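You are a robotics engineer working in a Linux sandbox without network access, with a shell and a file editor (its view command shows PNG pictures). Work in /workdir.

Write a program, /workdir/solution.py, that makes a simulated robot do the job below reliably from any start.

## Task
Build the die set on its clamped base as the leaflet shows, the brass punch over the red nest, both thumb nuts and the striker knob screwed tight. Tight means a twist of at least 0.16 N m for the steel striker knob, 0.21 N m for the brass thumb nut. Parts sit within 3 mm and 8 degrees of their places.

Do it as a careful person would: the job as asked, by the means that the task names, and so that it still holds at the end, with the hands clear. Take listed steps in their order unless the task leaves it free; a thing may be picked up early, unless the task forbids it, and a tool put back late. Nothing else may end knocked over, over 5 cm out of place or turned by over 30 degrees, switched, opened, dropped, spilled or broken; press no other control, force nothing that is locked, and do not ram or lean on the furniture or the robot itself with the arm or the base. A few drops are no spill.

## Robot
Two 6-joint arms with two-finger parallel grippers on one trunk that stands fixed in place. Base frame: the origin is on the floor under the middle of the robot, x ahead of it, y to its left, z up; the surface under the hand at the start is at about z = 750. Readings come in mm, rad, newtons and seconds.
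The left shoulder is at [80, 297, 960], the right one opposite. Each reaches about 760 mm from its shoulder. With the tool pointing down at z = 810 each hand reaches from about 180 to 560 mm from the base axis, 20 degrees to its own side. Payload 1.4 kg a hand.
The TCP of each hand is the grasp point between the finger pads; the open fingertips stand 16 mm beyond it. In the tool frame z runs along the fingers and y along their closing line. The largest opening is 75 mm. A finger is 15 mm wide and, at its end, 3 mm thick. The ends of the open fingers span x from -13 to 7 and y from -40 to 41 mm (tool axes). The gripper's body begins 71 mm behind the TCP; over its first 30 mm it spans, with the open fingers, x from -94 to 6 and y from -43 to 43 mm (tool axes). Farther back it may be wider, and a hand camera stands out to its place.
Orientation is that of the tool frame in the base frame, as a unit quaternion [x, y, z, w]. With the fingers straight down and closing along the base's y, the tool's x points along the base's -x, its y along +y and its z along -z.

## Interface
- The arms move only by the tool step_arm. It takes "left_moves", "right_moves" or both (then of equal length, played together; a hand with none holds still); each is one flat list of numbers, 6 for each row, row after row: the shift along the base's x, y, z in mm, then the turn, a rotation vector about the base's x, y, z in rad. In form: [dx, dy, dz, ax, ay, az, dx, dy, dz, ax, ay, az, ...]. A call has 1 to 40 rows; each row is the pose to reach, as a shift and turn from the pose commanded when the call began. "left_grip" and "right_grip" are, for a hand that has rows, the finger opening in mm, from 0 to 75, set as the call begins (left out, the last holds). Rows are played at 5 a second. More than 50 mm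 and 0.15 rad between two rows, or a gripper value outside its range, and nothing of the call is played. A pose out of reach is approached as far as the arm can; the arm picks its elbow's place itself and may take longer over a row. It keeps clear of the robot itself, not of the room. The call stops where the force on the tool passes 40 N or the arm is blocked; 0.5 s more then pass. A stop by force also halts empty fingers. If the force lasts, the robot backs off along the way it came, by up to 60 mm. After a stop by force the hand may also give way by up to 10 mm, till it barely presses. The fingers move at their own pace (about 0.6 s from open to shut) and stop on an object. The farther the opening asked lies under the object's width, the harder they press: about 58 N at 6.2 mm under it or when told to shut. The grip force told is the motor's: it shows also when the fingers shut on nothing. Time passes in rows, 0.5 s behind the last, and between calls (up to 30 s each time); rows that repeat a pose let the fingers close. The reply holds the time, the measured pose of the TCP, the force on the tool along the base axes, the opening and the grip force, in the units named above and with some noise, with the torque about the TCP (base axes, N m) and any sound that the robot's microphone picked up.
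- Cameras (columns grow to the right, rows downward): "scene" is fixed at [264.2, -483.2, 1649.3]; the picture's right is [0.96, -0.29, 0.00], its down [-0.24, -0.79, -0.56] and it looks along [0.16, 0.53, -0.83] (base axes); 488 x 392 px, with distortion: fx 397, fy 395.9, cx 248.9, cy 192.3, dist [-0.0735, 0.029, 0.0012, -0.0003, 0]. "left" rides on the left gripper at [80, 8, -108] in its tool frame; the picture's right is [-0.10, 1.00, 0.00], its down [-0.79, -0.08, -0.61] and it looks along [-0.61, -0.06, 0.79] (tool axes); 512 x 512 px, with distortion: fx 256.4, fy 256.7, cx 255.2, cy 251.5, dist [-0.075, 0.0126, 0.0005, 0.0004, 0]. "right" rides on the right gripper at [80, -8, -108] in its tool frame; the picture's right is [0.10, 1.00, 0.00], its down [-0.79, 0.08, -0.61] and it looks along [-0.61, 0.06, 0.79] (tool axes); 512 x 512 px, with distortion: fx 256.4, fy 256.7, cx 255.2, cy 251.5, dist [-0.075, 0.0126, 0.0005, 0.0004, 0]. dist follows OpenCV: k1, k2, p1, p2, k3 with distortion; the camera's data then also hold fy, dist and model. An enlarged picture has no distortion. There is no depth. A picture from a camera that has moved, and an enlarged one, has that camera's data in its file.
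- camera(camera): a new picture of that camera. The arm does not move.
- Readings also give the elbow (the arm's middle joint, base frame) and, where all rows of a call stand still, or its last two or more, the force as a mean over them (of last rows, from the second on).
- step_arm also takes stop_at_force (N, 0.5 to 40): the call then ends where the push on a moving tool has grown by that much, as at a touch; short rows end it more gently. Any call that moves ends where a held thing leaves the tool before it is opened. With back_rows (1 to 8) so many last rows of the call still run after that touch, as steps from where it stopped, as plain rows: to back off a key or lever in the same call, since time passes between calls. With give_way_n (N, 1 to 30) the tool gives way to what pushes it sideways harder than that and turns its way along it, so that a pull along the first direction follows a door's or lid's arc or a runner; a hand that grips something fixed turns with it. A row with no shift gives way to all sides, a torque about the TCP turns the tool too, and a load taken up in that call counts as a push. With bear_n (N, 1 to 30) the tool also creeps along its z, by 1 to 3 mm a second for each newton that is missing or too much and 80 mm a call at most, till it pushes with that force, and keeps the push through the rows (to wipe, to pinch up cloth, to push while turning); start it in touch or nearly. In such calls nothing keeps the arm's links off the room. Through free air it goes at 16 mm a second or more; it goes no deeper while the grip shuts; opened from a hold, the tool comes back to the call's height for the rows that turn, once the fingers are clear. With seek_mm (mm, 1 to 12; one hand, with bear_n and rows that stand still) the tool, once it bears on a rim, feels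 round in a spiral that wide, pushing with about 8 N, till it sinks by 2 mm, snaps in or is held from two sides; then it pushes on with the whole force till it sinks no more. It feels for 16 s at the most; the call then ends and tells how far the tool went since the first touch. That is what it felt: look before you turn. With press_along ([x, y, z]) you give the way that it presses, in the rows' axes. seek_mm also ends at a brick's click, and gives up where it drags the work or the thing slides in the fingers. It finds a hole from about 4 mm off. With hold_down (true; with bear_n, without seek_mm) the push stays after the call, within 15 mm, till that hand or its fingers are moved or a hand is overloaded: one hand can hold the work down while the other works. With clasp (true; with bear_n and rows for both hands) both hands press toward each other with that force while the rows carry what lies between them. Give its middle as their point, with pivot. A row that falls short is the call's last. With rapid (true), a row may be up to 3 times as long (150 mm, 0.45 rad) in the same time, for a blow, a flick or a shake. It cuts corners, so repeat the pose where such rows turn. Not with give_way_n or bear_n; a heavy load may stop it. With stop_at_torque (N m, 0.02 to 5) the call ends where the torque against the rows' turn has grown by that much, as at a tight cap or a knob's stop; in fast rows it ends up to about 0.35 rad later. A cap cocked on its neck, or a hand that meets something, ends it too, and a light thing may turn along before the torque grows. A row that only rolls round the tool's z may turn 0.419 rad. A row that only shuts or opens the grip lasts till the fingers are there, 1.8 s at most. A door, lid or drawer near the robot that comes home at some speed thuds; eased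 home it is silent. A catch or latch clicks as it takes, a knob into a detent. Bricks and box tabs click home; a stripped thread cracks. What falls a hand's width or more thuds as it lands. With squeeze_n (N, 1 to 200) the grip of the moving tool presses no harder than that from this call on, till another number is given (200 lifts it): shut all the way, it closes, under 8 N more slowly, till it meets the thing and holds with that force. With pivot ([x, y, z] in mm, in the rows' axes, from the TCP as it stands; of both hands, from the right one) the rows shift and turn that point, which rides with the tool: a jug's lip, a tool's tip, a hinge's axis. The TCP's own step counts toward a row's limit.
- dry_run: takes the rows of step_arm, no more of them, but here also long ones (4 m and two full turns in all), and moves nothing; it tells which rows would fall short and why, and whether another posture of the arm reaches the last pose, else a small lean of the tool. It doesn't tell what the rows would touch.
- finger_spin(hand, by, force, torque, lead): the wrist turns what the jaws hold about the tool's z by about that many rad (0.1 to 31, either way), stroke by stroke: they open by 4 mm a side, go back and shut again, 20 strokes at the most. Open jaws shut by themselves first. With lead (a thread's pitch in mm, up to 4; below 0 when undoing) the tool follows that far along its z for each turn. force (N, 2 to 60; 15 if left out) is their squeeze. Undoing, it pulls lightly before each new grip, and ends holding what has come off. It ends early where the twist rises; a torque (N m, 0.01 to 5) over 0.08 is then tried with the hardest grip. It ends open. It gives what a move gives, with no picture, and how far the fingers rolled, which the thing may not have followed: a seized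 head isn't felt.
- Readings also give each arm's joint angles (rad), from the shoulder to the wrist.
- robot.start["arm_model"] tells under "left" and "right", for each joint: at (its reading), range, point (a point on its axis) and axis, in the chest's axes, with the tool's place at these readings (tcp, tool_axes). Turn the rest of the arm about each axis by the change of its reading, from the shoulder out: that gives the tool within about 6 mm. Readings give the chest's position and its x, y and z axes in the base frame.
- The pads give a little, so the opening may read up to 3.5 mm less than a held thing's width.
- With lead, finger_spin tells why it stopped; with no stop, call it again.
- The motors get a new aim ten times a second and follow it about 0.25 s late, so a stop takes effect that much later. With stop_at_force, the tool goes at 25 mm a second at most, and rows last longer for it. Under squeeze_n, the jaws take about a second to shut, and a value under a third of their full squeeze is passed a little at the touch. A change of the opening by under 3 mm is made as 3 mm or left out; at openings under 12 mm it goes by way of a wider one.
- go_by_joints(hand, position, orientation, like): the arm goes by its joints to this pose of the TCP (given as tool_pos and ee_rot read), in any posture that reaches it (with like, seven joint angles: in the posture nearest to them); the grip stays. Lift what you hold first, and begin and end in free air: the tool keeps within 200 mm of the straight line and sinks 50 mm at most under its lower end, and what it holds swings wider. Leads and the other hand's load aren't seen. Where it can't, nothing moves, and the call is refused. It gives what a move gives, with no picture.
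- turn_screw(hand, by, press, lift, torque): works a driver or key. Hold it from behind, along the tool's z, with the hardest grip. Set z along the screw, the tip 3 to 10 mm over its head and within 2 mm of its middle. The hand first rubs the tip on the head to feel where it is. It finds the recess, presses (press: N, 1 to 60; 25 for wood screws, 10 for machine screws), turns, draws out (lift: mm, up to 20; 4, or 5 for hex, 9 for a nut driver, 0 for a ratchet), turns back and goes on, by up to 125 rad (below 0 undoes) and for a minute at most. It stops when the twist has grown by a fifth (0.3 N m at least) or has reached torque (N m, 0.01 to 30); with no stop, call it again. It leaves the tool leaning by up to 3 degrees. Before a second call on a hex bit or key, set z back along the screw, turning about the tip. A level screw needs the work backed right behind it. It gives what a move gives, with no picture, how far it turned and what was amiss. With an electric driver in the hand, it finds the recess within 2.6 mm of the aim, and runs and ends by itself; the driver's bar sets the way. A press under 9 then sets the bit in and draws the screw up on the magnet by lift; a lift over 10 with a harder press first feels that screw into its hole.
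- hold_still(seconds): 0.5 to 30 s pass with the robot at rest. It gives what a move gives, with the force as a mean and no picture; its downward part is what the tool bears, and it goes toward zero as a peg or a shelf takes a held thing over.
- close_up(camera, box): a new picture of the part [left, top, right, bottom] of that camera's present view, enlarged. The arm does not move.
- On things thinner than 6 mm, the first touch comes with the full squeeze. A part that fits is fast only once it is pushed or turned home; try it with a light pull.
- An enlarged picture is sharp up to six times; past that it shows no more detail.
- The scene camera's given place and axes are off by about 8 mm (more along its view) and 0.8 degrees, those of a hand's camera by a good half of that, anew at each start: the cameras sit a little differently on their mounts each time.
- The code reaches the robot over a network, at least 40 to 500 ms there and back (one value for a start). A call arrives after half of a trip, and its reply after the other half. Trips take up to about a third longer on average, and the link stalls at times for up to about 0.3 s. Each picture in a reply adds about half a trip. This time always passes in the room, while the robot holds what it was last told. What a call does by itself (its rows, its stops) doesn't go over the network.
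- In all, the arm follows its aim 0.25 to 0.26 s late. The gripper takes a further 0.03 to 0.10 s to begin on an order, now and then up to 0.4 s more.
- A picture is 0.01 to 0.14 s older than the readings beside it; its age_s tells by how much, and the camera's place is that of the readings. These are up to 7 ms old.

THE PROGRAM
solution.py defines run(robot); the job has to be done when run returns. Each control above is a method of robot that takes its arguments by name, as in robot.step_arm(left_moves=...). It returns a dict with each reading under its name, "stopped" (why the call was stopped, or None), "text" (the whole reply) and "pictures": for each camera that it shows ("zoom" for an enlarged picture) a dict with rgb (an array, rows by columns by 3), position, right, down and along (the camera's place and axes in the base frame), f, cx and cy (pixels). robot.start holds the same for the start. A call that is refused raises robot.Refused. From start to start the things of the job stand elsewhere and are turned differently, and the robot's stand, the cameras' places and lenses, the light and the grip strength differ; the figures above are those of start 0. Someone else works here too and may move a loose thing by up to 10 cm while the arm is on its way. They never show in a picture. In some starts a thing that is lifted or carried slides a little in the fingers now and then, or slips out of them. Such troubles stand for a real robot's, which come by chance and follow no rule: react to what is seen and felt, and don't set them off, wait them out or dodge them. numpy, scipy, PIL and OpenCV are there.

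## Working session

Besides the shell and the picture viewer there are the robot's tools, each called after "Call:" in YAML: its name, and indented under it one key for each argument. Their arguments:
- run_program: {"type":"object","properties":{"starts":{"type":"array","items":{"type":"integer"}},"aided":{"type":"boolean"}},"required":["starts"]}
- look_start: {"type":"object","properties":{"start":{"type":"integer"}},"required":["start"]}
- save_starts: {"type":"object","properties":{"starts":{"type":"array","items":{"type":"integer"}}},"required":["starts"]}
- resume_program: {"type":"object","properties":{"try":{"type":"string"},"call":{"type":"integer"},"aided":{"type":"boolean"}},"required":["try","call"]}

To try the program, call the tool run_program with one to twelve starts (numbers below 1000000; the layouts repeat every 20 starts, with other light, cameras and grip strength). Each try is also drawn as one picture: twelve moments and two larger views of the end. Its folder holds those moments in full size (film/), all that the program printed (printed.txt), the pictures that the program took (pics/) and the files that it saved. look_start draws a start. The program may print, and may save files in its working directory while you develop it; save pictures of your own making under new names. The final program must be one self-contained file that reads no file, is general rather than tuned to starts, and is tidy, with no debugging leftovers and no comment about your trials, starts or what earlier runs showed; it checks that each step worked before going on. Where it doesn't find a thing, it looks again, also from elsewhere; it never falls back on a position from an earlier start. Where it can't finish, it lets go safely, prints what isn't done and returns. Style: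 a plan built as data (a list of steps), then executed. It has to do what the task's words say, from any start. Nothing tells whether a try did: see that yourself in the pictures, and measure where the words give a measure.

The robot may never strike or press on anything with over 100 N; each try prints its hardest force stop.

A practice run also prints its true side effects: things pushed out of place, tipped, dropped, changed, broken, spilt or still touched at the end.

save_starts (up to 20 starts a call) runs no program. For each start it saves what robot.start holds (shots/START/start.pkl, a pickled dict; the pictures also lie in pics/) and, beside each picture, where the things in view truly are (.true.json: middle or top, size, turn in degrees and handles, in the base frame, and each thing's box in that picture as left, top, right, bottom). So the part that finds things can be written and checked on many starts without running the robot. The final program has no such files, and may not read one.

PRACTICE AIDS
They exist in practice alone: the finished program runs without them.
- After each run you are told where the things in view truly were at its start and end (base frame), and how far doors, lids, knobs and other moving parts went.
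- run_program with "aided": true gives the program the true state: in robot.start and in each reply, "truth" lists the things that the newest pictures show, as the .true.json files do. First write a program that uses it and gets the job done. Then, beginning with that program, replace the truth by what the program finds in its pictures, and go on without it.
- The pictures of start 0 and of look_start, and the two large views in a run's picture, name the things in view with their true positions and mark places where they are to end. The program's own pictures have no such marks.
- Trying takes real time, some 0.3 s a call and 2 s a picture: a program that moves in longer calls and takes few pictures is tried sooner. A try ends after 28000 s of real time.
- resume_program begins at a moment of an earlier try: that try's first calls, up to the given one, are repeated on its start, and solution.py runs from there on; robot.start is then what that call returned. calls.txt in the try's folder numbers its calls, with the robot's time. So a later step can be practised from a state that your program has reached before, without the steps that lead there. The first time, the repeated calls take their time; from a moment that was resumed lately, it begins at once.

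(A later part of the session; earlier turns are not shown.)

```bash
cd /workdir && ls -la . src dev runs | head -150 && wc -l src/*.py dev/*.py
```

```text
.:
total 40
drwxr-xr-x  9 agent agent 4096 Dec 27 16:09 .
drwxr-xr-x 22 root  root  4096 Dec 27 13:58 ..
drwxr-xr-x  3 agent agent 4096 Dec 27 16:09 dev
drwxr-xr-x  2 agent agent 4096 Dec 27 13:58 pics
drwxr-xr-x 20 agent agent 4096 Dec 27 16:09 runs
drwxr-xr-x 22 agent agent 4096 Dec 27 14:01 shots
-rw-r--r--  1 agent agent   64 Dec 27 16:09 solution.py
drwxr-xr-x  2 agent agent 4096 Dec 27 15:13 src
drwxr-xr-x  3 agent agent 4096 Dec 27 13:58 start0
drwxr-xr-x  4 agent agent 4096 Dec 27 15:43 tmp

dev:
total 192
drwxr-xr-x 3 agent agent 4096 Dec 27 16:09 .
drwxr-xr-x 9 agent agent 4096 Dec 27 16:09 ..
drwxr-xr-x 2 agent agent 4096 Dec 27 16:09 __pycache__
-rw-r--r-- 1 agent agent 2913 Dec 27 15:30 bundle.py
-rw-r--r-- 1 agent agent  949 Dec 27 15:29 core.py
-rw-r--r-- 1 agent agent 3330 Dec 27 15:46 dbg.py
-rw-r--r-- 1 agent agent 1425 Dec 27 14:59 e1.py
-rw-r--r-- 1 agent agent 4880 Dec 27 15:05 e2.py
-rw-r--r-- 1 agent agent 4208 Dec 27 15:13 e3.py
-rw-r--r-- 1 agent agent 5835 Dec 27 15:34 e4.py
-rw-r--r-- 1 agent agent 2198 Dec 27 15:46 e5.py
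-rw-r--r-- 1 agent agent 1481 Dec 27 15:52 e6.py
-rw-r--r-- 1 agent agent  893 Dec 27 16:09 e7.py
-rw-r--r-- 1 agent agent 1930 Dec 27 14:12 ex.py
-rw-r--r-- 1 agent agent 1720 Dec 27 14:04 kin.py
-rwxr-xr-x 1 agent agent  208 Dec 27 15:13 lg.sh
-rw-r--r-- 1 agent agent 2188 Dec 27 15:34 mock.py
-rw-r--r-- 1 agent agent  446 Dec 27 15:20 off.py
-rw-r--r-- 1 agent agent 1796 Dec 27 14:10 plot.py
-rw-r--r-- 1 agent agent  416 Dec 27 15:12 show.py
-rw-r--r-- 1 agent agent 1258 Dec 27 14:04 t1.py
-rw-r--r-- 1 agent agent 1285 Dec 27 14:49 t10.py
-rw-r--r-- 1 agent agent 3347 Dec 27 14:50 t11.py
-rw-r--r-- 1 agent agent 1667 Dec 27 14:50 t12.py
-rw-r--r-- 1 agent agent  667 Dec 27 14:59 t13.py
-rw-r--r-- 1 agent agent  191 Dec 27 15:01 t14.py
-rw-r--r-- 1 agent agent 2002 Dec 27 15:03 t15.py
-rw-r--r-- 1 agent agent  786 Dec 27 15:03 t16.py
-rw-r--r-- 1 agent agent  927 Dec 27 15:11 t17.py
-rw-r--r-- 1 agent agent  887 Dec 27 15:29 t18.py
-rw-r--r-- 1 agent agent 1905 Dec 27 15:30 t19.py
-rw-r--r-- 1 agent agent  549 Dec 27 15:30 t19b.py
-rw-r--r-- 1 agent agent  802 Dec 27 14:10 t2.py
-rw-r--r-- 1 agent agent  899 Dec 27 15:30 t20.py
-rw-r--r-- 1 agent agent 1802 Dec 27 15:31 t21.py
-rw-r--r-- 1 agent agent  487 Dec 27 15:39 t22.py
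-rw-r--r-- 1 agent agent 1238 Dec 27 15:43 t23.py
-rw-r--r-- 1 agent agent 2208 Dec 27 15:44 t24.py
-rw-r--r-- 1 agent agent 1168 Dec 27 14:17 t3.py
-rw-r--r-- 1 agent agent 1251 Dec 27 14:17 t4.py
-rw-r--r-- 1 agent agent 2465 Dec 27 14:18 t5.py
-rw-r--r-- 1 agent agent 3450 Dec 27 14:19 t6.py
-rw-r--r-- 1 agent agent 1406 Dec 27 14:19 t7.py
-rw-r--r-- 1 agent agent 1348 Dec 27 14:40 t8.py
-rw-r--r-- 1 agent agent 2729 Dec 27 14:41 t9.py

runs:
total 80
drwxr-xr-x 20 agent agent 4096 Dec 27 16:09 .
drwxr-xr-x  9 agent agent 4096 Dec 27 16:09 ..
drwxr-xr-x  4 agent agent 4096 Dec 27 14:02 002_start2
drwxr-xr-x  4 agent agent 4096 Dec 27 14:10 003_start0
drwxr-xr-x  4 agent agent 4096 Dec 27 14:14 004_start0
drwxr-xr-x  4 agent agent 4096 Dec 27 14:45 005_start0
drwxr-xr-x  4 agent agent 4096 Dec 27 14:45 005_start13
drwxr-xr-x  4 agent agent 4096 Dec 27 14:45 005_start5
drwxr-xr-x  4 agent agent 4096 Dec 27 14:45 005_start8
drwxr-xr-x  4 agent agent 4096 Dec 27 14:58 006_start0
drwxr-xr-x  4 agent agent 4096 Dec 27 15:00 007_start0
drwxr-xr-x  4 agent agent 4096 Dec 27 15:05 008_start0
drwxr-xr-x  6 agent agent 4096 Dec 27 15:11 009_start0
drwxr-xr-x  6 agent agent 4096 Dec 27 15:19 010_start0
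drwxr-xr-x  6 agent agent 4096 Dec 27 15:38 011_start0
drwxr-xr-x  6 agent agent 4096 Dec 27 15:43 012_start0
drwxr-xr-x  6 agent agent 4096 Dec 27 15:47 013_start0
drwxr-xr-x  3 agent agent 4096 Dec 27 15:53 014_start0
drwxr-xr-x  6 agent agent 4096 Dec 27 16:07 015_start0
drwxr-xr-x  4 agent agent 4096 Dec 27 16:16 016_start0

src:
total 64
drwxr-xr-x 2 agent agent  4096 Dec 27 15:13 .
drwxr-xr-x 9 agent agent  4096 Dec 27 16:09 ..
-rw-r--r-- 1 agent agent 10702 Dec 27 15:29 a_geometry.py
-rw-r--r-- 1 agent agent  9229 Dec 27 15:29 b_vision.py
-rw-r--r-- 1 agent agent  5182 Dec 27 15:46 c_things.py
-rw-r--r-- 1 agent agent  9090 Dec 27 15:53 d_arm.py
-rw-r--r-- 1 agent agent  5756 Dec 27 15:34 e_scene.py
-rw-r--r-- 1 agent agent  3489 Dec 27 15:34 g_skills.py
   294 src/a_geometry.py
   173 src/b_vision.py
   121 src/c_things.py
   177 src/d_arm.py
   111 src/e_scene.py
    76 src/g_skills.py
    55 dev/bundle.py
    20 dev/core.py
    54 dev/dbg.py
    27 dev/e1.py
    78 dev/e2.py
    67 dev/e3.py
    98 dev/e4.py
    39 dev/e5.py
    27 dev/e6.py
    16 dev/e7.py
    33 dev/ex.py
    37 dev/kin.py
    33 dev/mock.py
     9 dev/off.py
    27 dev/plot.py
     7 dev/show.py
    27 dev/t1.py
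    22 dev/t10.py
    57 dev/t11.py
    30 dev/t12.py
    14 dev/t13.py
     5 dev/t14.py
    31 dev/t15.py
    14 dev/t16.py
    16 dev/t17.py
    14 dev/t18.py
    24 dev/t19.py
     8 dev/t19b.py
    19 dev/t2.py
    18 dev/t20.py
    30 dev/t21.py
     8 dev/t22.py
    21 dev/t23.py
    31 dev/t24.py
    15 dev/t3.py
    21 dev/t4.py
    39 dev/t5.py
    64 dev/t6.py
    25 dev/t7.py
    24 dev/t8.py
    45 dev/t9.py
  2201 total
```

```bash
cd /workdir && cat src/a_geometry.py src/b_vision.py
```

```text
import functools
import itertools
from collections import namedtuple

import cv2
import numpy as np
from scipy.spatial import ConvexHull
from scipy.spatial.transform import Rotation

# ---------------------------------------------------------------- frames

UP = np.array([0.0, 0.0, 1.0])
norm = np.linalg.norm


def unit(v):
    return np.asarray(v, float) / max(norm(v), 1e-9)


def turn(vector):
    return Rotation.from_rotvec(np.asarray(vector, float)).as_matrix()


def turn_of(R):
    return Rotation.from_matrix(R).as_rotvec()


def frame(p=(0, 0, 0), R=None):
    T = np.eye(4)
    T[:3, 3] = p
    if R is not None:
        T[:3, :3] = R
    return T


def flat(x, y, z, yaw=0.0):
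    """An upright frame; yaw in degrees."""
    return frame((x, y, z), turn(UP * np.radians(yaw)))


def inv(T):
    return frame(-T[:3, :3].T @ T[:3, 3], T[:3, :3].T)


def apply(T, P):
    return np.asarray(P, float) @ T[:3, :3].T + T[:3, 3]


def about(point, vector):
    """The motion that turns by a rotation vector about a point."""
    R = turn(vector)
    return frame(point - R @ point, R)


def shifted(T, d):
    return frame(T[:3, 3] + d, T[:3, :3])


def between(A, B, s):
    w = turn_of(B[:3, :3] @ A[:3, :3].T)
    return frame(A[:3, 3] + s * (B[:3, 3] - A[:3, 3]), turn(s * w) @ A[:3, :3])


def gap(A, B):
    """Distance in mm and angle in degrees between two frames."""
    return norm(A[:3, 3] - B[:3, 3]), np.degrees(norm(turn_of(A[:3, :3] @ B[:3, :3].T)))


def yaw_of(T):
    return np.degrees(np.arctan2(T[1, 0], T[0, 0]))


def lean_of(T):
    return np.degrees(np.arccos(np.clip(T[2, 2], -1, 1)))


def wrap(degrees, period=360.0):
    return (degrees + period / 2) % period - period / 2


def swing(a, b):
    """The least rotation vector that takes direction a to direction b."""
    c = np.cross(a, b)
    return unit(c) * np.arctan2(norm(c), np.dot(a, b))


def tool_axes(heading, tilt, bank=0.0):
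    """Tool pointing down, its camera looking toward `heading`, the fingers tilted that way."""
    return Rotation.from_euler("ZXY", [heading, bank, -tilt], degrees=True).as_matrix() @ np.diag([-1.0, 1, -1])


def carry(T):
    """The matrix that takes twists from a frame to its parent."""
    R = T[:3, :3]
    return np.block([[R, np.cross(T[:3, 3], R.T).T], [np.zeros((3, 3)), R]])


def screws(twists):
    """The motions that twists (rows: shift, then turn) lead to."""
    v, w = np.atleast_2d(twists)[:, :3], np.atleast_2d(twists)[:, 3:]
    angle = np.maximum(norm(w, axis=1, keepdims=True), 1e-4)
    across = np.cross(w, v)
    T = np.tile(np.eye(4), (len(v), 1, 1))
    T[:, :3, :3] = turn(w)
    T[:, :3, 3] = v + across * (1 - np.cos(angle)) / angle ** 2 + np.cross(w, across) * (angle - np.sin(angle)) / angle ** 3
    return T


def moved(X, twist):
    return screws(twist)[0] @ X


def twist_of(T):
    w = turn_of(T[:3, :3])
    return np.r_[np.linalg.solve(screws(np.c_[np.eye(3), [w, w, w]])[:, :3, 3].T, T[:3, 3]), w]


def modes(T, shift, angle):
    """Doubt about a frame: twists (columns) for shifts in mm and turns in degrees along its axes."""
    return carry(T) * np.r_[np.broadcast_to(shift, 3), np.radians(np.broadcast_to(angle, 3))]


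# ---------------------------------------------------------------- shapes


class Solid:
    """A convex body given by its corners."""

    def __init__(self, corners):
        self.corners = np.asarray(corners, float)
        planes = ConvexHull(self.corners).equations
        self.planes = planes[np.unique(planes.round(4), axis=0, return_index=True)[1]]
        self.middle = (self.corners.min(0) + self.corners.max(0)) / 2
        self.radius = norm(self.corners - self.middle, axis=1).max()

    def distance(self, P):
        return (P @ self.planes[:, :3].T + self.planes[:, 3]).max(1)

    def skin(self, step):
        """Points all over the surface, about `step` apart."""
        spans = [np.linspace(a, b, int((b - a) / step) + 2) for a, b in zip(self.corners.min(0), self.corners.max(0))]
        grid = np.stack(np.meshgrid(*spans), -1).reshape(-1, 3)
        heights = grid @ self.planes[:, :3].T + self.planes[:, 3]
        height = heights.max(1)
        return (grid - height[:, None] * self.planes[heights.argmax(1), :3])[np.abs(height) < step / 2]

    def hides(self, eye, P, margin):
        """Which points lie behind the body, grown by `margin`, as seen from `eye`."""
        start = self.planes[:, :3] @ eye + self.planes[:, 3] - margin
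        rate = (P - eye) @ self.planes[:, :3].T
        t = -start / np.where(np.abs(rate) < 1e-9, 1e-9, rate)
        enter = np.where(rate < 0, t, 0).max(1)
        leave = np.where(rate < 0, 1, t).min(1)
        return np.maximum(enter, 0) < np.minimum(leave, 1)


def box_corners(xs, ys, zs):
    return list(itertools.product(xs, ys, zs))


def circle(n):
    a = (np.arange(n) + 0.5) * 2 * np.pi / n
    return np.c_[np.cos(a), np.sin(a), np.zeros(n)]


class Shape:
    """Something with edges to find in a picture, and solids that hide others or stand in the way."""
    solids = ()

    def edges(self, eye):
        """Points on the edges, the edges' directions there, and which of them show from `eye`."""
        return np.zeros((0, 3)), np.zeros((0, 3)), np.zeros(0, bool)


class Obstacle(Shape):
    def __init__(self, corners):
        self.solids = [Solid(corners)]


class Ring(Shape):
    """A level circle: the rim of a hole or of a painted dot."""

    def __init__(self, x, y, z, r):
        out = circle(int(np.clip(2.5 * r, 16, 32)))
        self.points, self.along, self.z = out * r + (x, y, z), np.cross(UP, out), z

    def edges(self, eye):
        return self.points, self.along, np.full(len(self.points), eye[2] > self.z)


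class Block(Shape):
    """A box; its lowest edges, which lie in shadow when it stands on something, count only if `foot`."""

    def __init__(self, xs, ys, zs, step=5.0, foot=True):
        self.solids = [Solid(box_corners(xs, ys, zs))]
        span, eye3, rows = np.array([xs, ys, zs], float), np.eye(3), []
        for a, i, j in itertools.product(range(3), (0, 1), (0, 1)):
            b, c = (a + 1) % 3, (a + 2) % 3
            if not foot and ((b == 2 and i == 0) or (c == 2 and j == 0)):
                continue
            n = max(2, round((span[a, 1] - span[a, 0]) / step))
            for s in (np.arange(n) + 1) / (n + 1):
                p = eye3[a] * (span[a, 0] + s * np.ptp(span[a])) + eye3[b] * span[b, i] + eye3[c] * span[c, j]
                rows.append([p, eye3[a], eye3[b] * (2 * i - 1), eye3[c] * (2 * j - 1)])
        self.points, self.along, self.face_a, self.face_b = np.array(rows).transpose(1, 0, 2)

    def edges(self, eye):
        view = eye - self.points
        view /= norm(view, axis=1)[:, None]
        a, b = (view * self.face_a).sum(1), (view * self.face_b).sum(1)
        grazing = (np.minimum(a, b) > 0) & (np.minimum(a, b) < 0.12)
        return self.points, self.along, (np.maximum(a, b) > 0.05) & ~grazing


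class Lathe(Shape):
    """An upright turned part. `profile` is (radius, z) from the bottom up; its outline counts as
    edges, and so do the circles at the profile points listed in `creases`."""

    def __init__(self, profile, creases=(), x=0.0, y=0.0, step=2.0):
        self.profile, self.creases, self.step = np.array(profile, float), creases, step
        self.origin = np.array([x, y, 0.0])
        d = np.diff(self.profile, axis=0)
        self.normals = np.vstack([(0, -1), np.c_[d[:, 1], -d[:, 0]] / norm(d, axis=1)[:, None], (0, 1)])
        runs = np.split(self.profile, 1 + np.flatnonzero(np.abs(d[:, 1]) < 1e-6))
        self.solids = [Solid(np.vstack([circle(16) * r + UP * z for r, z in run]) + self.origin) for run in runs]

    def edges(self, eye):
        eye = eye - self.origin
        points, along, shows = [], [], []
        for i, (r, z) in enumerate(self.profile):
            out = circle(int(np.clip(2 * np.pi * r / self.step, 16, 40)))
            P = out * r + UP * z
            below, above = (((eye - P) * (out * n[0] + UP * n[1])).sum(1) > 0 for n in self.normals[i:i + 2])
            points.append(P)
            along.append(np.cross(UP, out))
            shows.append((below != above) | (below & above & (i in self.creases)))
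        for (r0, z0), (r1, z1), (nr, nz) in zip(self.profile, self.profile[1:], self.normals[1:]):
            n = int((z1 - z0) / self.step + 0.25)
            if n == 0:
                continue
            cosine = (r0 - nz * (eye[2] - z0) / nr) / max(np.hypot(*eye[:2]), 1e-6)
            for side in (-1, 1):
                a = np.arctan2(eye[1], eye[0]) + side * np.arccos(np.clip(cosine, -1, 1))
                out = np.array([np.cos(a), np.sin(a), 0])
                A, B = out * r0 + UP * z0, out * r1 + UP * z1
                points.append(A + np.outer((np.arange(n) + 0.5) / n, B - A))
                along.append(np.tile(unit(B - A), (n, 1)))
                shows.append(np.full(n, abs(cosine) < 1))
        return np.vstack(points) + self.origin, np.vstack(along), np.concatenate(shows)


class Lines(Shape):
    """Straight edges that always show."""

    def __init__(self, segments, step=2.0):
        points, along = [], []
        for A, B in np.array(segments, float):
            n = max(2, round(norm(B - A) / step))
            points.append(A + np.outer((np.arange(n) + 0.5) / n, B - A))
            along.append(np.tile(unit(B - A), (n, 1)))
        self.points, self.along = np.vstack(points), np.vstack(along)

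    def edges(self, eye):
        return self.points, self.along, np.ones(len(self.points), bool)


class Placed(Shape):
    """Shapes that sit at a pose on something else."""

    def __init__(self, pose, shapes):
        self.pose, self.shapes = pose, shapes

    def edges(self, eye):
        points, along, shows = edges_of(self.shapes, apply(inv(self.pose), eye))
        return apply(self.pose, points), along @ self.pose[:3, :3].T, shows


def edges_of(shapes, eye):
    return [np.concatenate(x) for x in zip(*(s.edges(eye) for s in shapes))]


def hidden(P, screens):
    """Which points (camera frame) lie behind screens, each a (pose, shapes, margin)."""
    out = np.zeros(len(P), bool)
    for X, shapes, margin in screens:
        out |= hidden(P, [(X @ s.pose, s.shapes, margin) for s in shapes if isinstance(s, Placed)])
        back = inv(X)
        eye, Q = back[:3, 3], apply(back, P)
        rays = (Q - eye) / norm(Q - eye, axis=1)[:, None]
        for solid in (s for shape in shapes for s in shape.solids):
            near = ~out & (norm(np.cross(rays, solid.middle - eye), axis=1) < solid.radius + 3)
            if near.any():
                out[near] = solid.hides(eye, Q[near], margin)
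    return out
# ---------------------------------------------------------------- fitting shapes to pictures

DIRECTIONS = 12


class Picture:
    """An enlarged picture: a pinhole camera without distortion."""

    def __init__(self, data):
        self.rgb, self.f = data["rgb"], float(data["f"])
        self.centre = np.array([data["cx"], data["cy"]], float)
        self.size = np.array(self.rgb.shape[1::-1])
        self.smooth = cv2.GaussianBlur(np.sqrt(self.rgb.astype(np.float32) + 4) * 22, (0, 0), 0.8)

    def project(self, P):
        return P[..., :2] / np.maximum(P[..., 2:], 1) * self.f + self.centre

    def shows(self, P, border=4):
        uv = self.project(P)
        return (P[..., 2] > 20) & (uv > border).all(-1) & (uv < self.size - 1 - border).all(-1)

    def sample(self, uv, image=None):
        uv = np.asarray(uv, np.float32)
        grid = uv.reshape(len(uv), -1, 2)
        image = self.smooth if image is None else image
        out = cv2.remap(image, grid, None, cv2.INTER_LINEAR, borderMode=cv2.BORDER_REPLICATE)
        return out.reshape(uv.shape[:-1] + image.shape[2:])

    def edge_profiles(self, uv, normal, reach):
        """How strongly, and how clearly from 0 to 1, an edge runs across each normal, pixel by pixel."""
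        steps = np.arange(-reach - 1, reach + 2)[None, None, :, None]
        sides = np.array([-2.0, 0.0, 2.0])[None, :, None, None]
        tangent = normal[:, ::-1] * (1, -1)
        colour = self.sample(uv[:, None, None] + steps * normal[:, None, None] + sides * tangent[:, None, None])
        across = norm((colour[:, :, 2:] - colour[:, :, :-2]).mean(1), axis=-1) / 2
        lengthwise = norm(colour[:, 2, 1:-1] - colour[:, 0, 1:-1], axis=-1) / 4
        clear = np.maximum(across - 0.7 * lengthwise, 0)
        return across, clear ** 2 / (clear ** 2 + 3.0 ** 2)

    def edge_distances(self):
        """At half size and for each direction, the distance to the nearest edge that runs that way."""
        small = cv2.resize(self.smooth, tuple((self.size // 2).tolist()), interpolation=cv2.INTER_AREA)
        dx, dy = cv2.Sobel(small, cv2.CV_32F, 1, 0), cv2.Sobel(small, cv2.CV_32F, 0, 1)
        doubled = cv2.GaussianBlur(np.dstack([(dx * dx - dy * dy).sum(2), (2 * dx * dy).sum(2)]), (0, 0), 0.7)
        runs = np.arctan2(doubled[..., 1], doubled[..., 0]) / 2 + np.pi / 2
        edges = cv2.Canny(dx.astype(np.int16), dy.astype(np.int16), 16, 36, L2gradient=True) > 0
        masks = [edges & (np.abs(wrap(np.degrees(runs) - k * 180 / DIRECTIONS, 180)) < 17) for k in range(DIRECTIONS)]
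        return np.array([cv2.distanceTransform(np.uint8(~mask), cv2.DIST_L2, 3) for mask in masks]) * 2

    def edge_votes(self, Q, along, width):
        """For trial sets of edge points (camera frame), how much nearer than by chance the picture's edges are."""
        near = 1 / (1 + (np.minimum(self.edge_distances, 500) / width) ** 2)
        size = 2 * int(2 * width + 10) + 1
        table = np.pad(near - np.array([cv2.blur(layer, (size, size)) for layer in near]), ((0, 0), (1, 1), (1, 1)))
        flat_on = Q[..., :2] / np.maximum(Q[..., 2:], 1)
        runs = along[..., :2] - flat_on * along[..., 2:]
        layer = np.rint(np.arctan2(runs[..., 1], runs[..., 0]) * DIRECTIONS / np.pi).astype(np.int32) % DIRECTIONS
        uv = np.clip((flat_on * self.f + self.centre + 0.5) / 2 + 1, 0, self.size // 2 + 1).astype(np.int32)
        return table[layer, uv[..., 1], uv[..., 0]].sum(-1)


Fit = namedtuple("Fit", "pose doubt share count")


class Traces:
    """The edges that a picture shows near those of a body at pose X (camera frame)."""

    def __init__(self, picture, X, P, along, reach):
        self.picture, self.P = picture, P
        Q = apply(X, P)
        self.uv = picture.project(Q)
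        tangent = picture.project(Q + 0.1 * along @ X[:3, :3].T) - self.uv
        self.normal = tangent[:, ::-1] * (1, -1) / np.maximum(norm(tangent, axis=1), 1e-9)[:, None]
        strength, clear = picture.edge_profiles(self.uv, self.normal, reach)
        a, b, c = strength[:, :-2], strength[:, 1:-1], strength[:, 2:]
        self.peaks = np.where((b >= a) & (b > c), clear[:, 1:-1], 0)
        self.peaks *= np.sqrt(b / np.maximum(cv2.dilate(b, np.ones((1, 9), np.uint8)), 1e-6))
        self.offsets = np.arange(1 - reach, reach) + 0.5 * (c - a) / np.maximum(2 * b - a - c, 1e-6)
        self.noise = np.hypot(0.5, 0.12 * picture.f / Q[:, 2])

    def rates(self, X):
        """Pixels along each normal for a twist of the body."""
        Q = apply(X, self.P)
        pull = np.c_[self.normal, -(self.normal * Q[:, :2]).sum(1) / Q[:, 2]] * (self.picture.f / Q[:, 2:])
        return np.c_[pull, np.cross(Q, pull)]

    def nearest(self, X, slack):
        """For each point the miss to the likeliest edge, and how likely that is."""
        miss = self.offsets - ((self.picture.project(apply(X, self.P)) - self.uv) * self.normal).sum(1)[:, None]
        likely = self.peaks * np.exp(-0.5 * np.minimum((miss / (slack * self.noise[:, None])) ** 2, 50))
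        best = likely.argmax(1)[:, None]
        return np.take_along_axis(miss, best, 1)[:, 0], np.take_along_axis(likely, best, 1)[:, 0]


def showing(X, shapes, screens):
    """The edge points of a body at pose X, and their directions, that nothing hides."""
    eye = inv(X)[:3, 3]
    P, along, shows = edges_of(shapes, eye)
    shows &= np.abs((along * (P - eye)).sum(1)) < 0.97 * norm(P - eye, axis=1)
    shows[shows] = ~hidden(apply(X, P[shows]), [(X, shapes, -0.25), *screens])
    return P[shows], along[shows]


def trace(pictures, X, P, along, reach):
    """Trace each edge point in the most enlarged picture that holds it."""
    out, left = [], np.ones(len(P), bool)
    for picture in sorted(pictures, key=lambda p: -p.f):
        use = left & picture.shows(apply(X, P))
        if use.sum() >= 4:
            out.append(Traces(picture, X, P[use], along[use], reach))
            left &= ~use
    return out


def polish(traces, X0, doubt, u, slacks):
    """Robust least squares for the pose moved(X0, doubt @ u), with u held near 0."""
    for slack in slacks:
        X = moved(X0, doubt @ u)
        H, g, score = np.eye(len(u)), -u, -0.5 * u @ u
        for t in traces:
            miss, likely = t.nearest(X, slack)
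            J = t.rates(X) @ doubt
            w = likely / (2 * t.noise) ** 2
            H, g, score = H + J.T @ (J * w[:, None]), g + J.T @ (w * miss), score + likely.sum()
        u = u + np.linalg.solve(H, g)
    return score, u, H


def search(picture, X, P, along, doubt, rng):
    """Likely poses within the doubt, unlike each other: random trials that gather round the best ones."""
    few = rng.permutation(len(P))[:110]
    Q, along, worth = apply(X, P[few]), along[few] @ X[:3, :3].T, len(P) / len(few)
    pixels = (picture.project(np.array([apply(M, Q) for M in screws(0.1 * doubt.T)])) - picture.project(Q)).reshape(6, -1) * 10
    values, ways = np.linalg.eigh(pixels @ pixels.T / len(Q))
    extents = np.sqrt(np.maximum(values, 1e-9))

    def cells(width):
        return np.prod(np.hypot(1, 2.2 * extents / width))

    width = next(w for w in 3 * 1.2 ** np.arange(30) if cells(w) < 1500)
    trials = 1.25 * rng.standard_normal((int(np.clip(6 * cells(width), 300, 9000)), 6))
    while True:
        M = screws(trials @ doubt.T).astype(np.float32)
        turns = M[:, :3, :3].transpose(0, 2, 1)
        votes = picture.edge_votes(np.float32(Q) @ turns + M[:, None, :3, 3], np.float32(along) @ turns, width)
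        ranked, best = trials[np.argsort(0.25 * (trials ** 2).sum(1) - worth * votes)[:400]], []
        while len(ranked) and len(best) < (24 if width > 3.1 else 4):
            best.append(ranked[0])
            ranked = ranked[norm((ranked - ranked[0]) @ ways * extents, axis=1) > 1.2 * width]
        if width <= 3.1:
            return best
        steps = rng.standard_normal((60 * len(best), 6)) * np.minimum(0.45 * width / extents, 0.6) @ ways.T
        trials, width = np.vstack([best, np.repeat(best, 60, 0) + steps]), max(3.0, 0.65 * width)


def fit(pictures, X, shapes, doubt, screens=()):
    """The pose in the camera's frame, near X, at which the shapes' edges lie on the pictures' edges.
    Also the doubt left, and the share and number of the edge points that were found."""
    values, vectors = np.linalg.eigh(doubt @ doubt.T)
    doubt = vectors * np.sqrt(np.maximum(values, 0))
    P, along = showing(X, shapes, screens)
    if len(P) < 8:
        return Fit(X, doubt, 0.0, 0)
    widest = max(pictures, key=lambda p: p.shows(apply(X, P)).sum() + p.f * 1e-4)
    starts = [np.zeros(6), *search(widest, X, P, along, doubt, np.random.default_rng(0))]
    tries = [polish(trace(pictures, moved(X, doubt @ u), P, along, 12), X, doubt, u, (4, 3, 2, 2, 1.5, 1.5)) for u in starts]
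    _, u, _ = max(tries, key=lambda r: r[0])
    traces = trace(pictures, moved(X, doubt @ u), *showing(moved(X, doubt @ u), shapes, screens), 8)
    _, u, H = polish(traces, X, doubt, u, (3, 2, 2, 1.5, 1.5, 1.5))
    X = moved(X, doubt @ u)
    found = np.concatenate([t.nearest(X, 1.5)[1] for t in traces] + [[0]])
    return Fit(X, doubt @ np.linalg.cholesky(np.linalg.inv(H)), found.mean(), found.sum())
```

```bash
cd /workdir && cat src/c_things.py src/d_arm.py
```

```text
# ---------------------------------------------------------------- the things of the job (mm)

TABLE = 750.0
BASE_TOP = 18.0
POST_X, POCKET_X, POCKET_DEPTH = 64.0, 23.0, 8.0
SHOULDER, STUD_TIP = BASE_TOP + 98.0, BASE_TOP + 116.0


class Thing:
    """A rigid thing. Its frame lies in the middle of its foot, z up; `pose` is None until it is found."""

    def __init__(self, name, shapes, width=0.0, hold=0.0, mass=0.05, is_round=False):
        self.name, self.shapes, self.mass, self.is_round = name, shapes, mass, is_round
        self.width, self.hold = width, hold  # across what, and from which height up, the fingers take it
        solids = [solid for shape in shapes for solid in shape.solids]
        self.corners = np.vstack([solid.corners for solid in solids])
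        self.skin = np.vstack([solid.skin(6.0) for solid in solids])
        self.height = self.corners[:, 2].max()
        self.pose = self.on = None


def post(x):
    return [Lathe([(5, BASE_TOP), (5, SHOULDER - 0.8), (4.2, SHOULDER)], x=x, step=3.0),
            Lathe([(4, SHOULDER), (4, STUD_TIP - 2.8), (3, STUD_TIP)], creases=(2,), x=x, step=1.2)]


def make_base():
    shapes = [Block((-87.8, 87.8), (-45.8, 37.7), (0, BASE_TOP), foot=False)]
    for s in (-1, 1):
        shapes += post(s * POST_X)
        shapes += [Ring(s * POCKET_X, -32, BASE_TOP, 7), Ring(s * POCKET_X, 0, BASE_TOP, 17.3),
                   Block(sorted((s * 81.4, s * 111.7)), (-15.6, 7.6), (BASE_TOP, BASE_TOP + 4.8), foot=False),
                   Obstacle(box_corners(sorted((s * 88, s * 111.5)), (-15.5, 7.5), (0, BASE_TOP)))]
    return Thing("base", shapes)


def make_board():
    return Thing("peg board", [Block((-88, 88), (-95, 95), (0, 8), foot=False)])


def make_block():
    return Thing("punch block", [Block((-80, 80), (-22, 22), (0, 34))])


def make_rest():
    rails = [Block(sorted((s * 38, s * 50)), (-75, 75), (4.8, 16), foot=False) for s in (-1, 1)]
    return Thing("plate rest", [Block((-70, 70), (-75, 75), (0, 4.8), foot=False)] + rails)


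def make_nest(name):
    shapes = [Lathe([(15, 0), (16, 1), (16, 24)], creases=(2,)), Ring(0, 0, 24, 12.5)]
    return Thing(name, shapes, width=32, hold=11.0, is_round=True)


def make_spring(name):
    shapes = [Lathe([(10.7, 0), (10.7, 60)], creases=(1,)), Ring(0, 0, 60, 5.5)]
    return Thing(name, shapes, width=22, hold=42.0, is_round=True)


def make_bush(name):
    profile = [(12, 0), (12, 8), (9, 8), (9, 28.6), (7.8, 30.1)]
    shapes = [Lathe(profile, creases=(1, 3, 4), step=1.5), Ring(0, 0, 30.1, 5.15)]
    return Thing(name, shapes, width=18, hold=13.0, is_round=True)


def make_nut(name):
    shapes = [Lathe([(8, 0), (8, 4.5), (14.6, 4.5), (14.6, 15)], creases=(3,), step=1.5), Ring(0, 0, 15, 4.15)]
    return Thing(name, shapes, width=30, hold=3.0, is_round=True)


def make_punch(name):
    shapes = [Lathe([(4.5, 0), (6, 1.5), (6, 28), (9.5, 28), (9.5, 37.4), (8.9, 38)], creases=(5,), step=1.5)]
    return Thing(name, shapes, width=19, hold=29.5, is_round=True)


def make_knob(name):
    profile = [(4, 0), (4, 8), (13.9, 8), (13.9, 22.4), (12, 25.4), (6, 26.7), (1, 27)]
    return Thing(name, [Lathe(profile, creases=(3,), step=1.5)], width=28, hold=10.5, is_round=True)


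def make_plate(name, width, thickness, holes):
    shapes = [Block((-82, 82), (-width / 2, width / 2), (0, thickness), step=3.0)]
    shapes += [Ring(x, 0, thickness, r) for x, r in holes]
    return Thing(name, shapes, width=width, hold=-2.0, mass=0.5)


# ---------------------------------------------------------------- the hand (tool frame)

FINGER_TIP, FINGER_BACK = 16.0, 6.5
PAD = np.array([-1.5, 0.0, 10.0])


def nominal_mount(side):
    s = 1 if side == "left" else -1
    axes = [[-0.0979 * s, -0.7869, -0.6093], [0.9952, -0.0774 * s, -0.06 * s], [0.0, -0.6123, 0.7907]]
    return frame((80, 7.85 * s, -107.8), turn(turn_of(np.array(axes))))


@functools.lru_cache(maxsize=None)
def hand_shapes(opening):
    """The fingers from their tips up, then the gripper's body."""
    sections = [(FINGER_TIP, -6, 3), (-9, -28, 8), (-37, -52, 22), (-50, -92, 34), (-60, -92, 34)]
    shapes = []
    for pair, s in itertools.product(zip(sections, sections[1:]), (-1, 1)):
        shapes.append(Obstacle([corner for z, x, thickness in pair for corner in
                                box_corners((x, FINGER_BACK), (s * opening / 2, s * (opening / 2 + thickness)), [z])]))
    return shapes + [Obstacle(box_corners((-92, FINGER_BACK), (-47, 47), (-84, -58))),
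                     Obstacle(box_corners((-90, -14), (-30, 30), (-260, -84)))]


CAMERA_SHAPES = [Obstacle(box_corners((64, 96), (-20, 20), (-124, -92))),
                 Obstacle(box_corners((-14, 64), (-12, 12), (-114, -102)))]


def finger_outline(opening):
    """The fingers' edges as the hand's own camera sees them."""
    edges = [((2.68, 3.98, 12), (2.74, 7.69, -9)), ((2.95, 10.49, -16), (2.88, 19.76, -38)), ((4.3, 0.7, 16), (4.3, 2, 16))]
    if opening >= 40:
        edges += [((-15.24, -0.06, 12), (-52.2, 2.09, -30)), ((-4, 0, 18.2), (3, 0, 18.2))]
    edges = np.array(edges) + (3.3, opening / 2, -4.3)
    return [Lines(np.vstack([edges, edges * (1, -1, 1)]), step=1.6)]
# ---------------------------------------------------------------- the arms

JOINTS = [0, 1, 3, 4, 5, 6]
BAND = np.array([0.9, 4.6, 2.2, 10.0, 9.5, 8.3]) * 1e-3  # how far friction keeps a joint off its aim, rad
GIVE = np.array([0.0, 1.8, 2.5, 22.0, 35.0, 0.0]) * 1e-6  # how far a load turns a joint, rad for each N mm
READING_NOISE, JOINT_NOISE = np.array([0.1, 0.1, 0.1, 6e-4, 6e-4, 6e-4]), 1e-3


class Chain:
    """An arm's kinematics, for many postures at once."""

    def __init__(self, model, chest):
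        self.at, self.limits, points, axes = (np.array(model[k], float)[JOINTS] for k in ("at", "range", "point", "axis"))
        self.points, self.axes = apply(chest, points), axes @ chest[:3, :3].T / norm(axes, axis=1)[:, None]
        self.tool = chest @ frame(model["tcp"], turn(turn_of(np.array(model["tool_axes"]).T)))
        self.limits[2, 0] = 0.3

    def forward(self, q):
        """Tool poses, and their Jacobians about the tool point."""
        q = np.atleast_2d(q)
        T, places, axes = np.tile(np.eye(4), (len(q), 1, 1)), [], []
        for point, axis, angle in zip(self.points, self.axes, (q - self.at).T):
            places.append(T[:, :3, :3] @ point + T[:, :3, 3])
            axes.append(T[:, :3, :3] @ axis)
            step = np.tile(np.eye(4), (len(q), 1, 1))
            step[:, :3, :3] = turn(np.outer(angle, axis))
            step[:, :3, 3] = point - step[:, :3, :3] @ point
            T = T @ step
        T = T @ self.tool
        places, axes = np.array(places), np.array(axes)
        return T, np.concatenate([np.cross(axes, T[:, :3, 3] - places), axes], axis=2).transpose(1, 2, 0)

    def pose(self, q):
        return self.forward(q)[0][0]

    def inverse(self, goals):
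        """Elbow-up postures for tool poses; NaN where a pose is out of reach."""
        goals = np.reshape(goals, (-1, 4, 4))
        out = goals[:, :2, 3] - 170 * goals[:, :2, 2] - 44 * goals[:, :2, 0] - self.points[0, :2]
        now = self.points[3, :2] - self.points[0, :2]
        q = np.tile([0.0, 0.6, 1.4, 0.8, np.pi / 2, 0.0], (len(goals), 1))
        q[:, 0] = self.at[0] + self.axes[0, 2] * (np.arctan2(out[:, 1], out[:, 0]) - np.arctan2(now[1], now[0]))
        weights, busy = np.array([1, 1, 1, 200, 200, 200.0]), np.arange(len(goals))
        for _ in range(30):
            T, J = self.forward(q[busy])
            G, J = goals[busy], J * weights[:, None]
            miss = np.c_[G[:, :3, 3] - T[:, :3, 3], turn_of(G[:, :3, :3] @ T[:, :3, :3].transpose(0, 2, 1))] * weights
            Jt = J.transpose(0, 2, 1)
            step = np.linalg.solve(Jt @ J + 20 * np.eye(6), Jt @ miss[:, :, None])[:, :, 0]
            q[busy] += step / np.maximum(1, np.abs(step).max(1, keepdims=True) / 0.4)
            q[:, 2] = np.maximum(q[:, 2], 0.2)
            busy = busy[norm(miss, axis=1) > 0.02]
            if len(busy) == 0:
                break
        q[busy] = np.nan
        return q

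    def room(self, q):
        """How far each posture is from the nearest joint limit."""
        return np.nan_to_num(np.minimum(q - self.limits[:, 0], self.limits[:, 1] - q).min(-1), nan=-1.0)


class Trouble(Exception):
    """A step didn't go as it should."""


def eased(n):
    return (1 - np.cos(np.linspace(0, np.pi, n + 1)[1:])) / 2


class Arm:
    """One arm. `q` is what the motors read; the joints truly stand at `q + offsets`."""

    def __init__(self, robot, side):
        self.robot, self.side = robot, side
        chest = frame(robot.start["chest position"], turn(turn_of(np.array(robot.start["chest axes"]).T)))
        self.chain = Chain(robot.start["arm_model"][side], chest)
        self.mount = nominal_mount(side)
        self.offsets, self.band, self.way = np.zeros(6), BAND, np.zeros(6)
        self.read(robot.start)
        self.command, self.unsure = self.chain.pose(self.q), 0.3  # the pose that the robot was last told
        self.held = self.grip = None  # the part in the hand, and its pose in the tool frame

    def read(self, reply):
        self.stopped = reply.get("stopped")
        self.width = reply[self.side + "_width"]
        self.force, self.moment = np.array(reply[self.side + "_ft_force"]), np.array(reply[self.side + "_moment"])
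        q = np.array(reply[self.side + "_joint angles"], float)[JOINTS]
        R = Rotation.from_quat(reply[self.side + "_ee_rot"]).as_matrix()
        (T,), (J,) = self.chain.forward(q)
        miss = np.r_[reply[self.side + "_tool_pos"] - T[:3, 3], turn_of(R @ T[:3, :3].T)] / READING_NOISE
        J = J / READING_NOISE[:, None]
        self.q = q + np.linalg.solve(J.T @ J + np.eye(6) / JOINT_NOISE ** 2, J.T @ miss)

    def tool(self):
        return self.chain.pose(self.q + self.offsets)

    def camera(self):
        return self.tool() @ self.mount

    def postures(self, poses):
        return self.chain.inverse(poses) - self.offsets

    def room(self, poses):
        return self.chain.room(self.postures(poses))

    def weight(self):
        return 0.0 if self.held is None else 9.81 * self.held.mass

    def play(self, poses, opening=None, **options):
        """Send commanded poses as rows; False if the robot stopped the call."""
        counts = [int(1 + max(d / 49, angle / 8.5)) for d, angle in map(gap, [self.command, *poses], poses)]
        poses = [between(A, B, (i + 1) / n) for A, B, n in zip([self.command, *poses], poses, counts) for i in range(n)]
        for first in range(0, len(poses), 40):
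            part, start = np.array(poses[first:first + 40]), self.command
            rows = np.c_[part[:, :3, 3] - start[:3, 3], turn_of(part[:, :3, :3] @ start[:3, :3].T)]
            call = {self.side + "_moves": rows.ravel().tolist(), **options}
            if opening is not None:
                call[self.side + "_grip"] = float(np.clip(opening, 0, 75))
            self.read(self.robot.step_arm(**call))
            self.command = part[-1]
            if self.stopped:
                self.command, self.way, self.unsure = self.chain.pose(self.q), np.zeros(6), 0.8
                return False
        return True

    def follow(self, path, free=True, **options):
        """Run through postures, each aim led by the joints' friction and the load. `free` expects no touch."""
        if self.chain.room(path).min() < 0:
            raise Trouble("a pose is out of reach")
        aims, mark = [], self.q
        for q, J in zip(path, self.chain.forward(path)[1]):
            moves = np.abs(q - mark) > 0.15 * BAND
            self.way, mark = np.where(moves, np.sign(q - mark), self.way), np.where(moves, q, mark)
            aims.append(q + self.way * self.band + self.weight() * GIVE * J[2])
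        done = self.play(self.chain.forward(aims + aims[-1:])[0], **options)
        if self.held is not None and self.width < self.held.width - 6:
            raise Trouble(f"the {self.held.name} slipped out of the fingers")
        if free and not done:
            raise Trouble(f"the {self.side} arm was stopped ({self.stopped})")
        if free and np.abs(path[-1] - path[max(0, len(path) - 3)]).max() < 0.06:
            self.learn(path[-1])
        return done

    def learn(self, wanted):
        """Put part of a miss in free air down to the wrist's friction, and part to the command."""
        self.band = self.band + 0.08 * np.clip((wanted - self.q) * self.way, -0.005, 0.005) * (BAND > 0.005)
        T, goal = self.chain.forward([self.q, wanted])[0]
        step = between(np.eye(4), inv(goal) @ T, self.unsure)
        self.command, self.unsure = self.command @ step, max(0.12, 0.6 * self.unsure)

    def travel(self, q, pace=1.0, **options):
        """Go to a posture by the joints."""
        poses = self.chain.forward(np.linspace(self.q, q, 21))[0]
        longest = max(max(d / 42, angle / 7) for d, angle in map(gap, poses, poses[1:]))
        rows = max(2, int(np.ceil(20 * longest * np.pi / 2 / pace)))
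        return self.follow(self.q + np.outer(eased(rows), q - self.q), **options)

    def slide(self, goal, speed=60.0, **options):
        """Take the tool straight to a pose, at a mean speed in mm/s."""
        start = self.tool()
        distance, angle = gap(start, goal)
        rows = max(2, int(np.ceil(max(5 * distance / speed, angle / 4.5))))
        return self.follow(self.postures([between(start, goal, s) for s in eased(rows)]), **options)

    def set_fingers(self, opening, **options):
        return self.play([self.command], opening, **options)

    def picture(self, points, margin=12.0):
        """An enlarged picture that holds these points of the camera's frame."""
        points = points[points[:, 2] > 25]
        flat_on = points[:, :2] / points[:, 2:]
        uv = np.clip(256 + 256 * flat_on * (1 - 0.06 * np.minimum((flat_on ** 2).sum(1, keepdims=True), 2)), 0, 511)
        half = int(np.clip(np.ptp(uv, axis=0).max() / 2 + margin, 42, 255))
        u, v = np.clip((uv.min(0) + uv.max(0)) / 2, half, 511 - half).astype(int).tolist()
        reply = self.robot.close_up(camera=self.side, box=[u - half, v - half, u + half, v + half])
        return Picture(reply["pictures"]["zoom"])
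```

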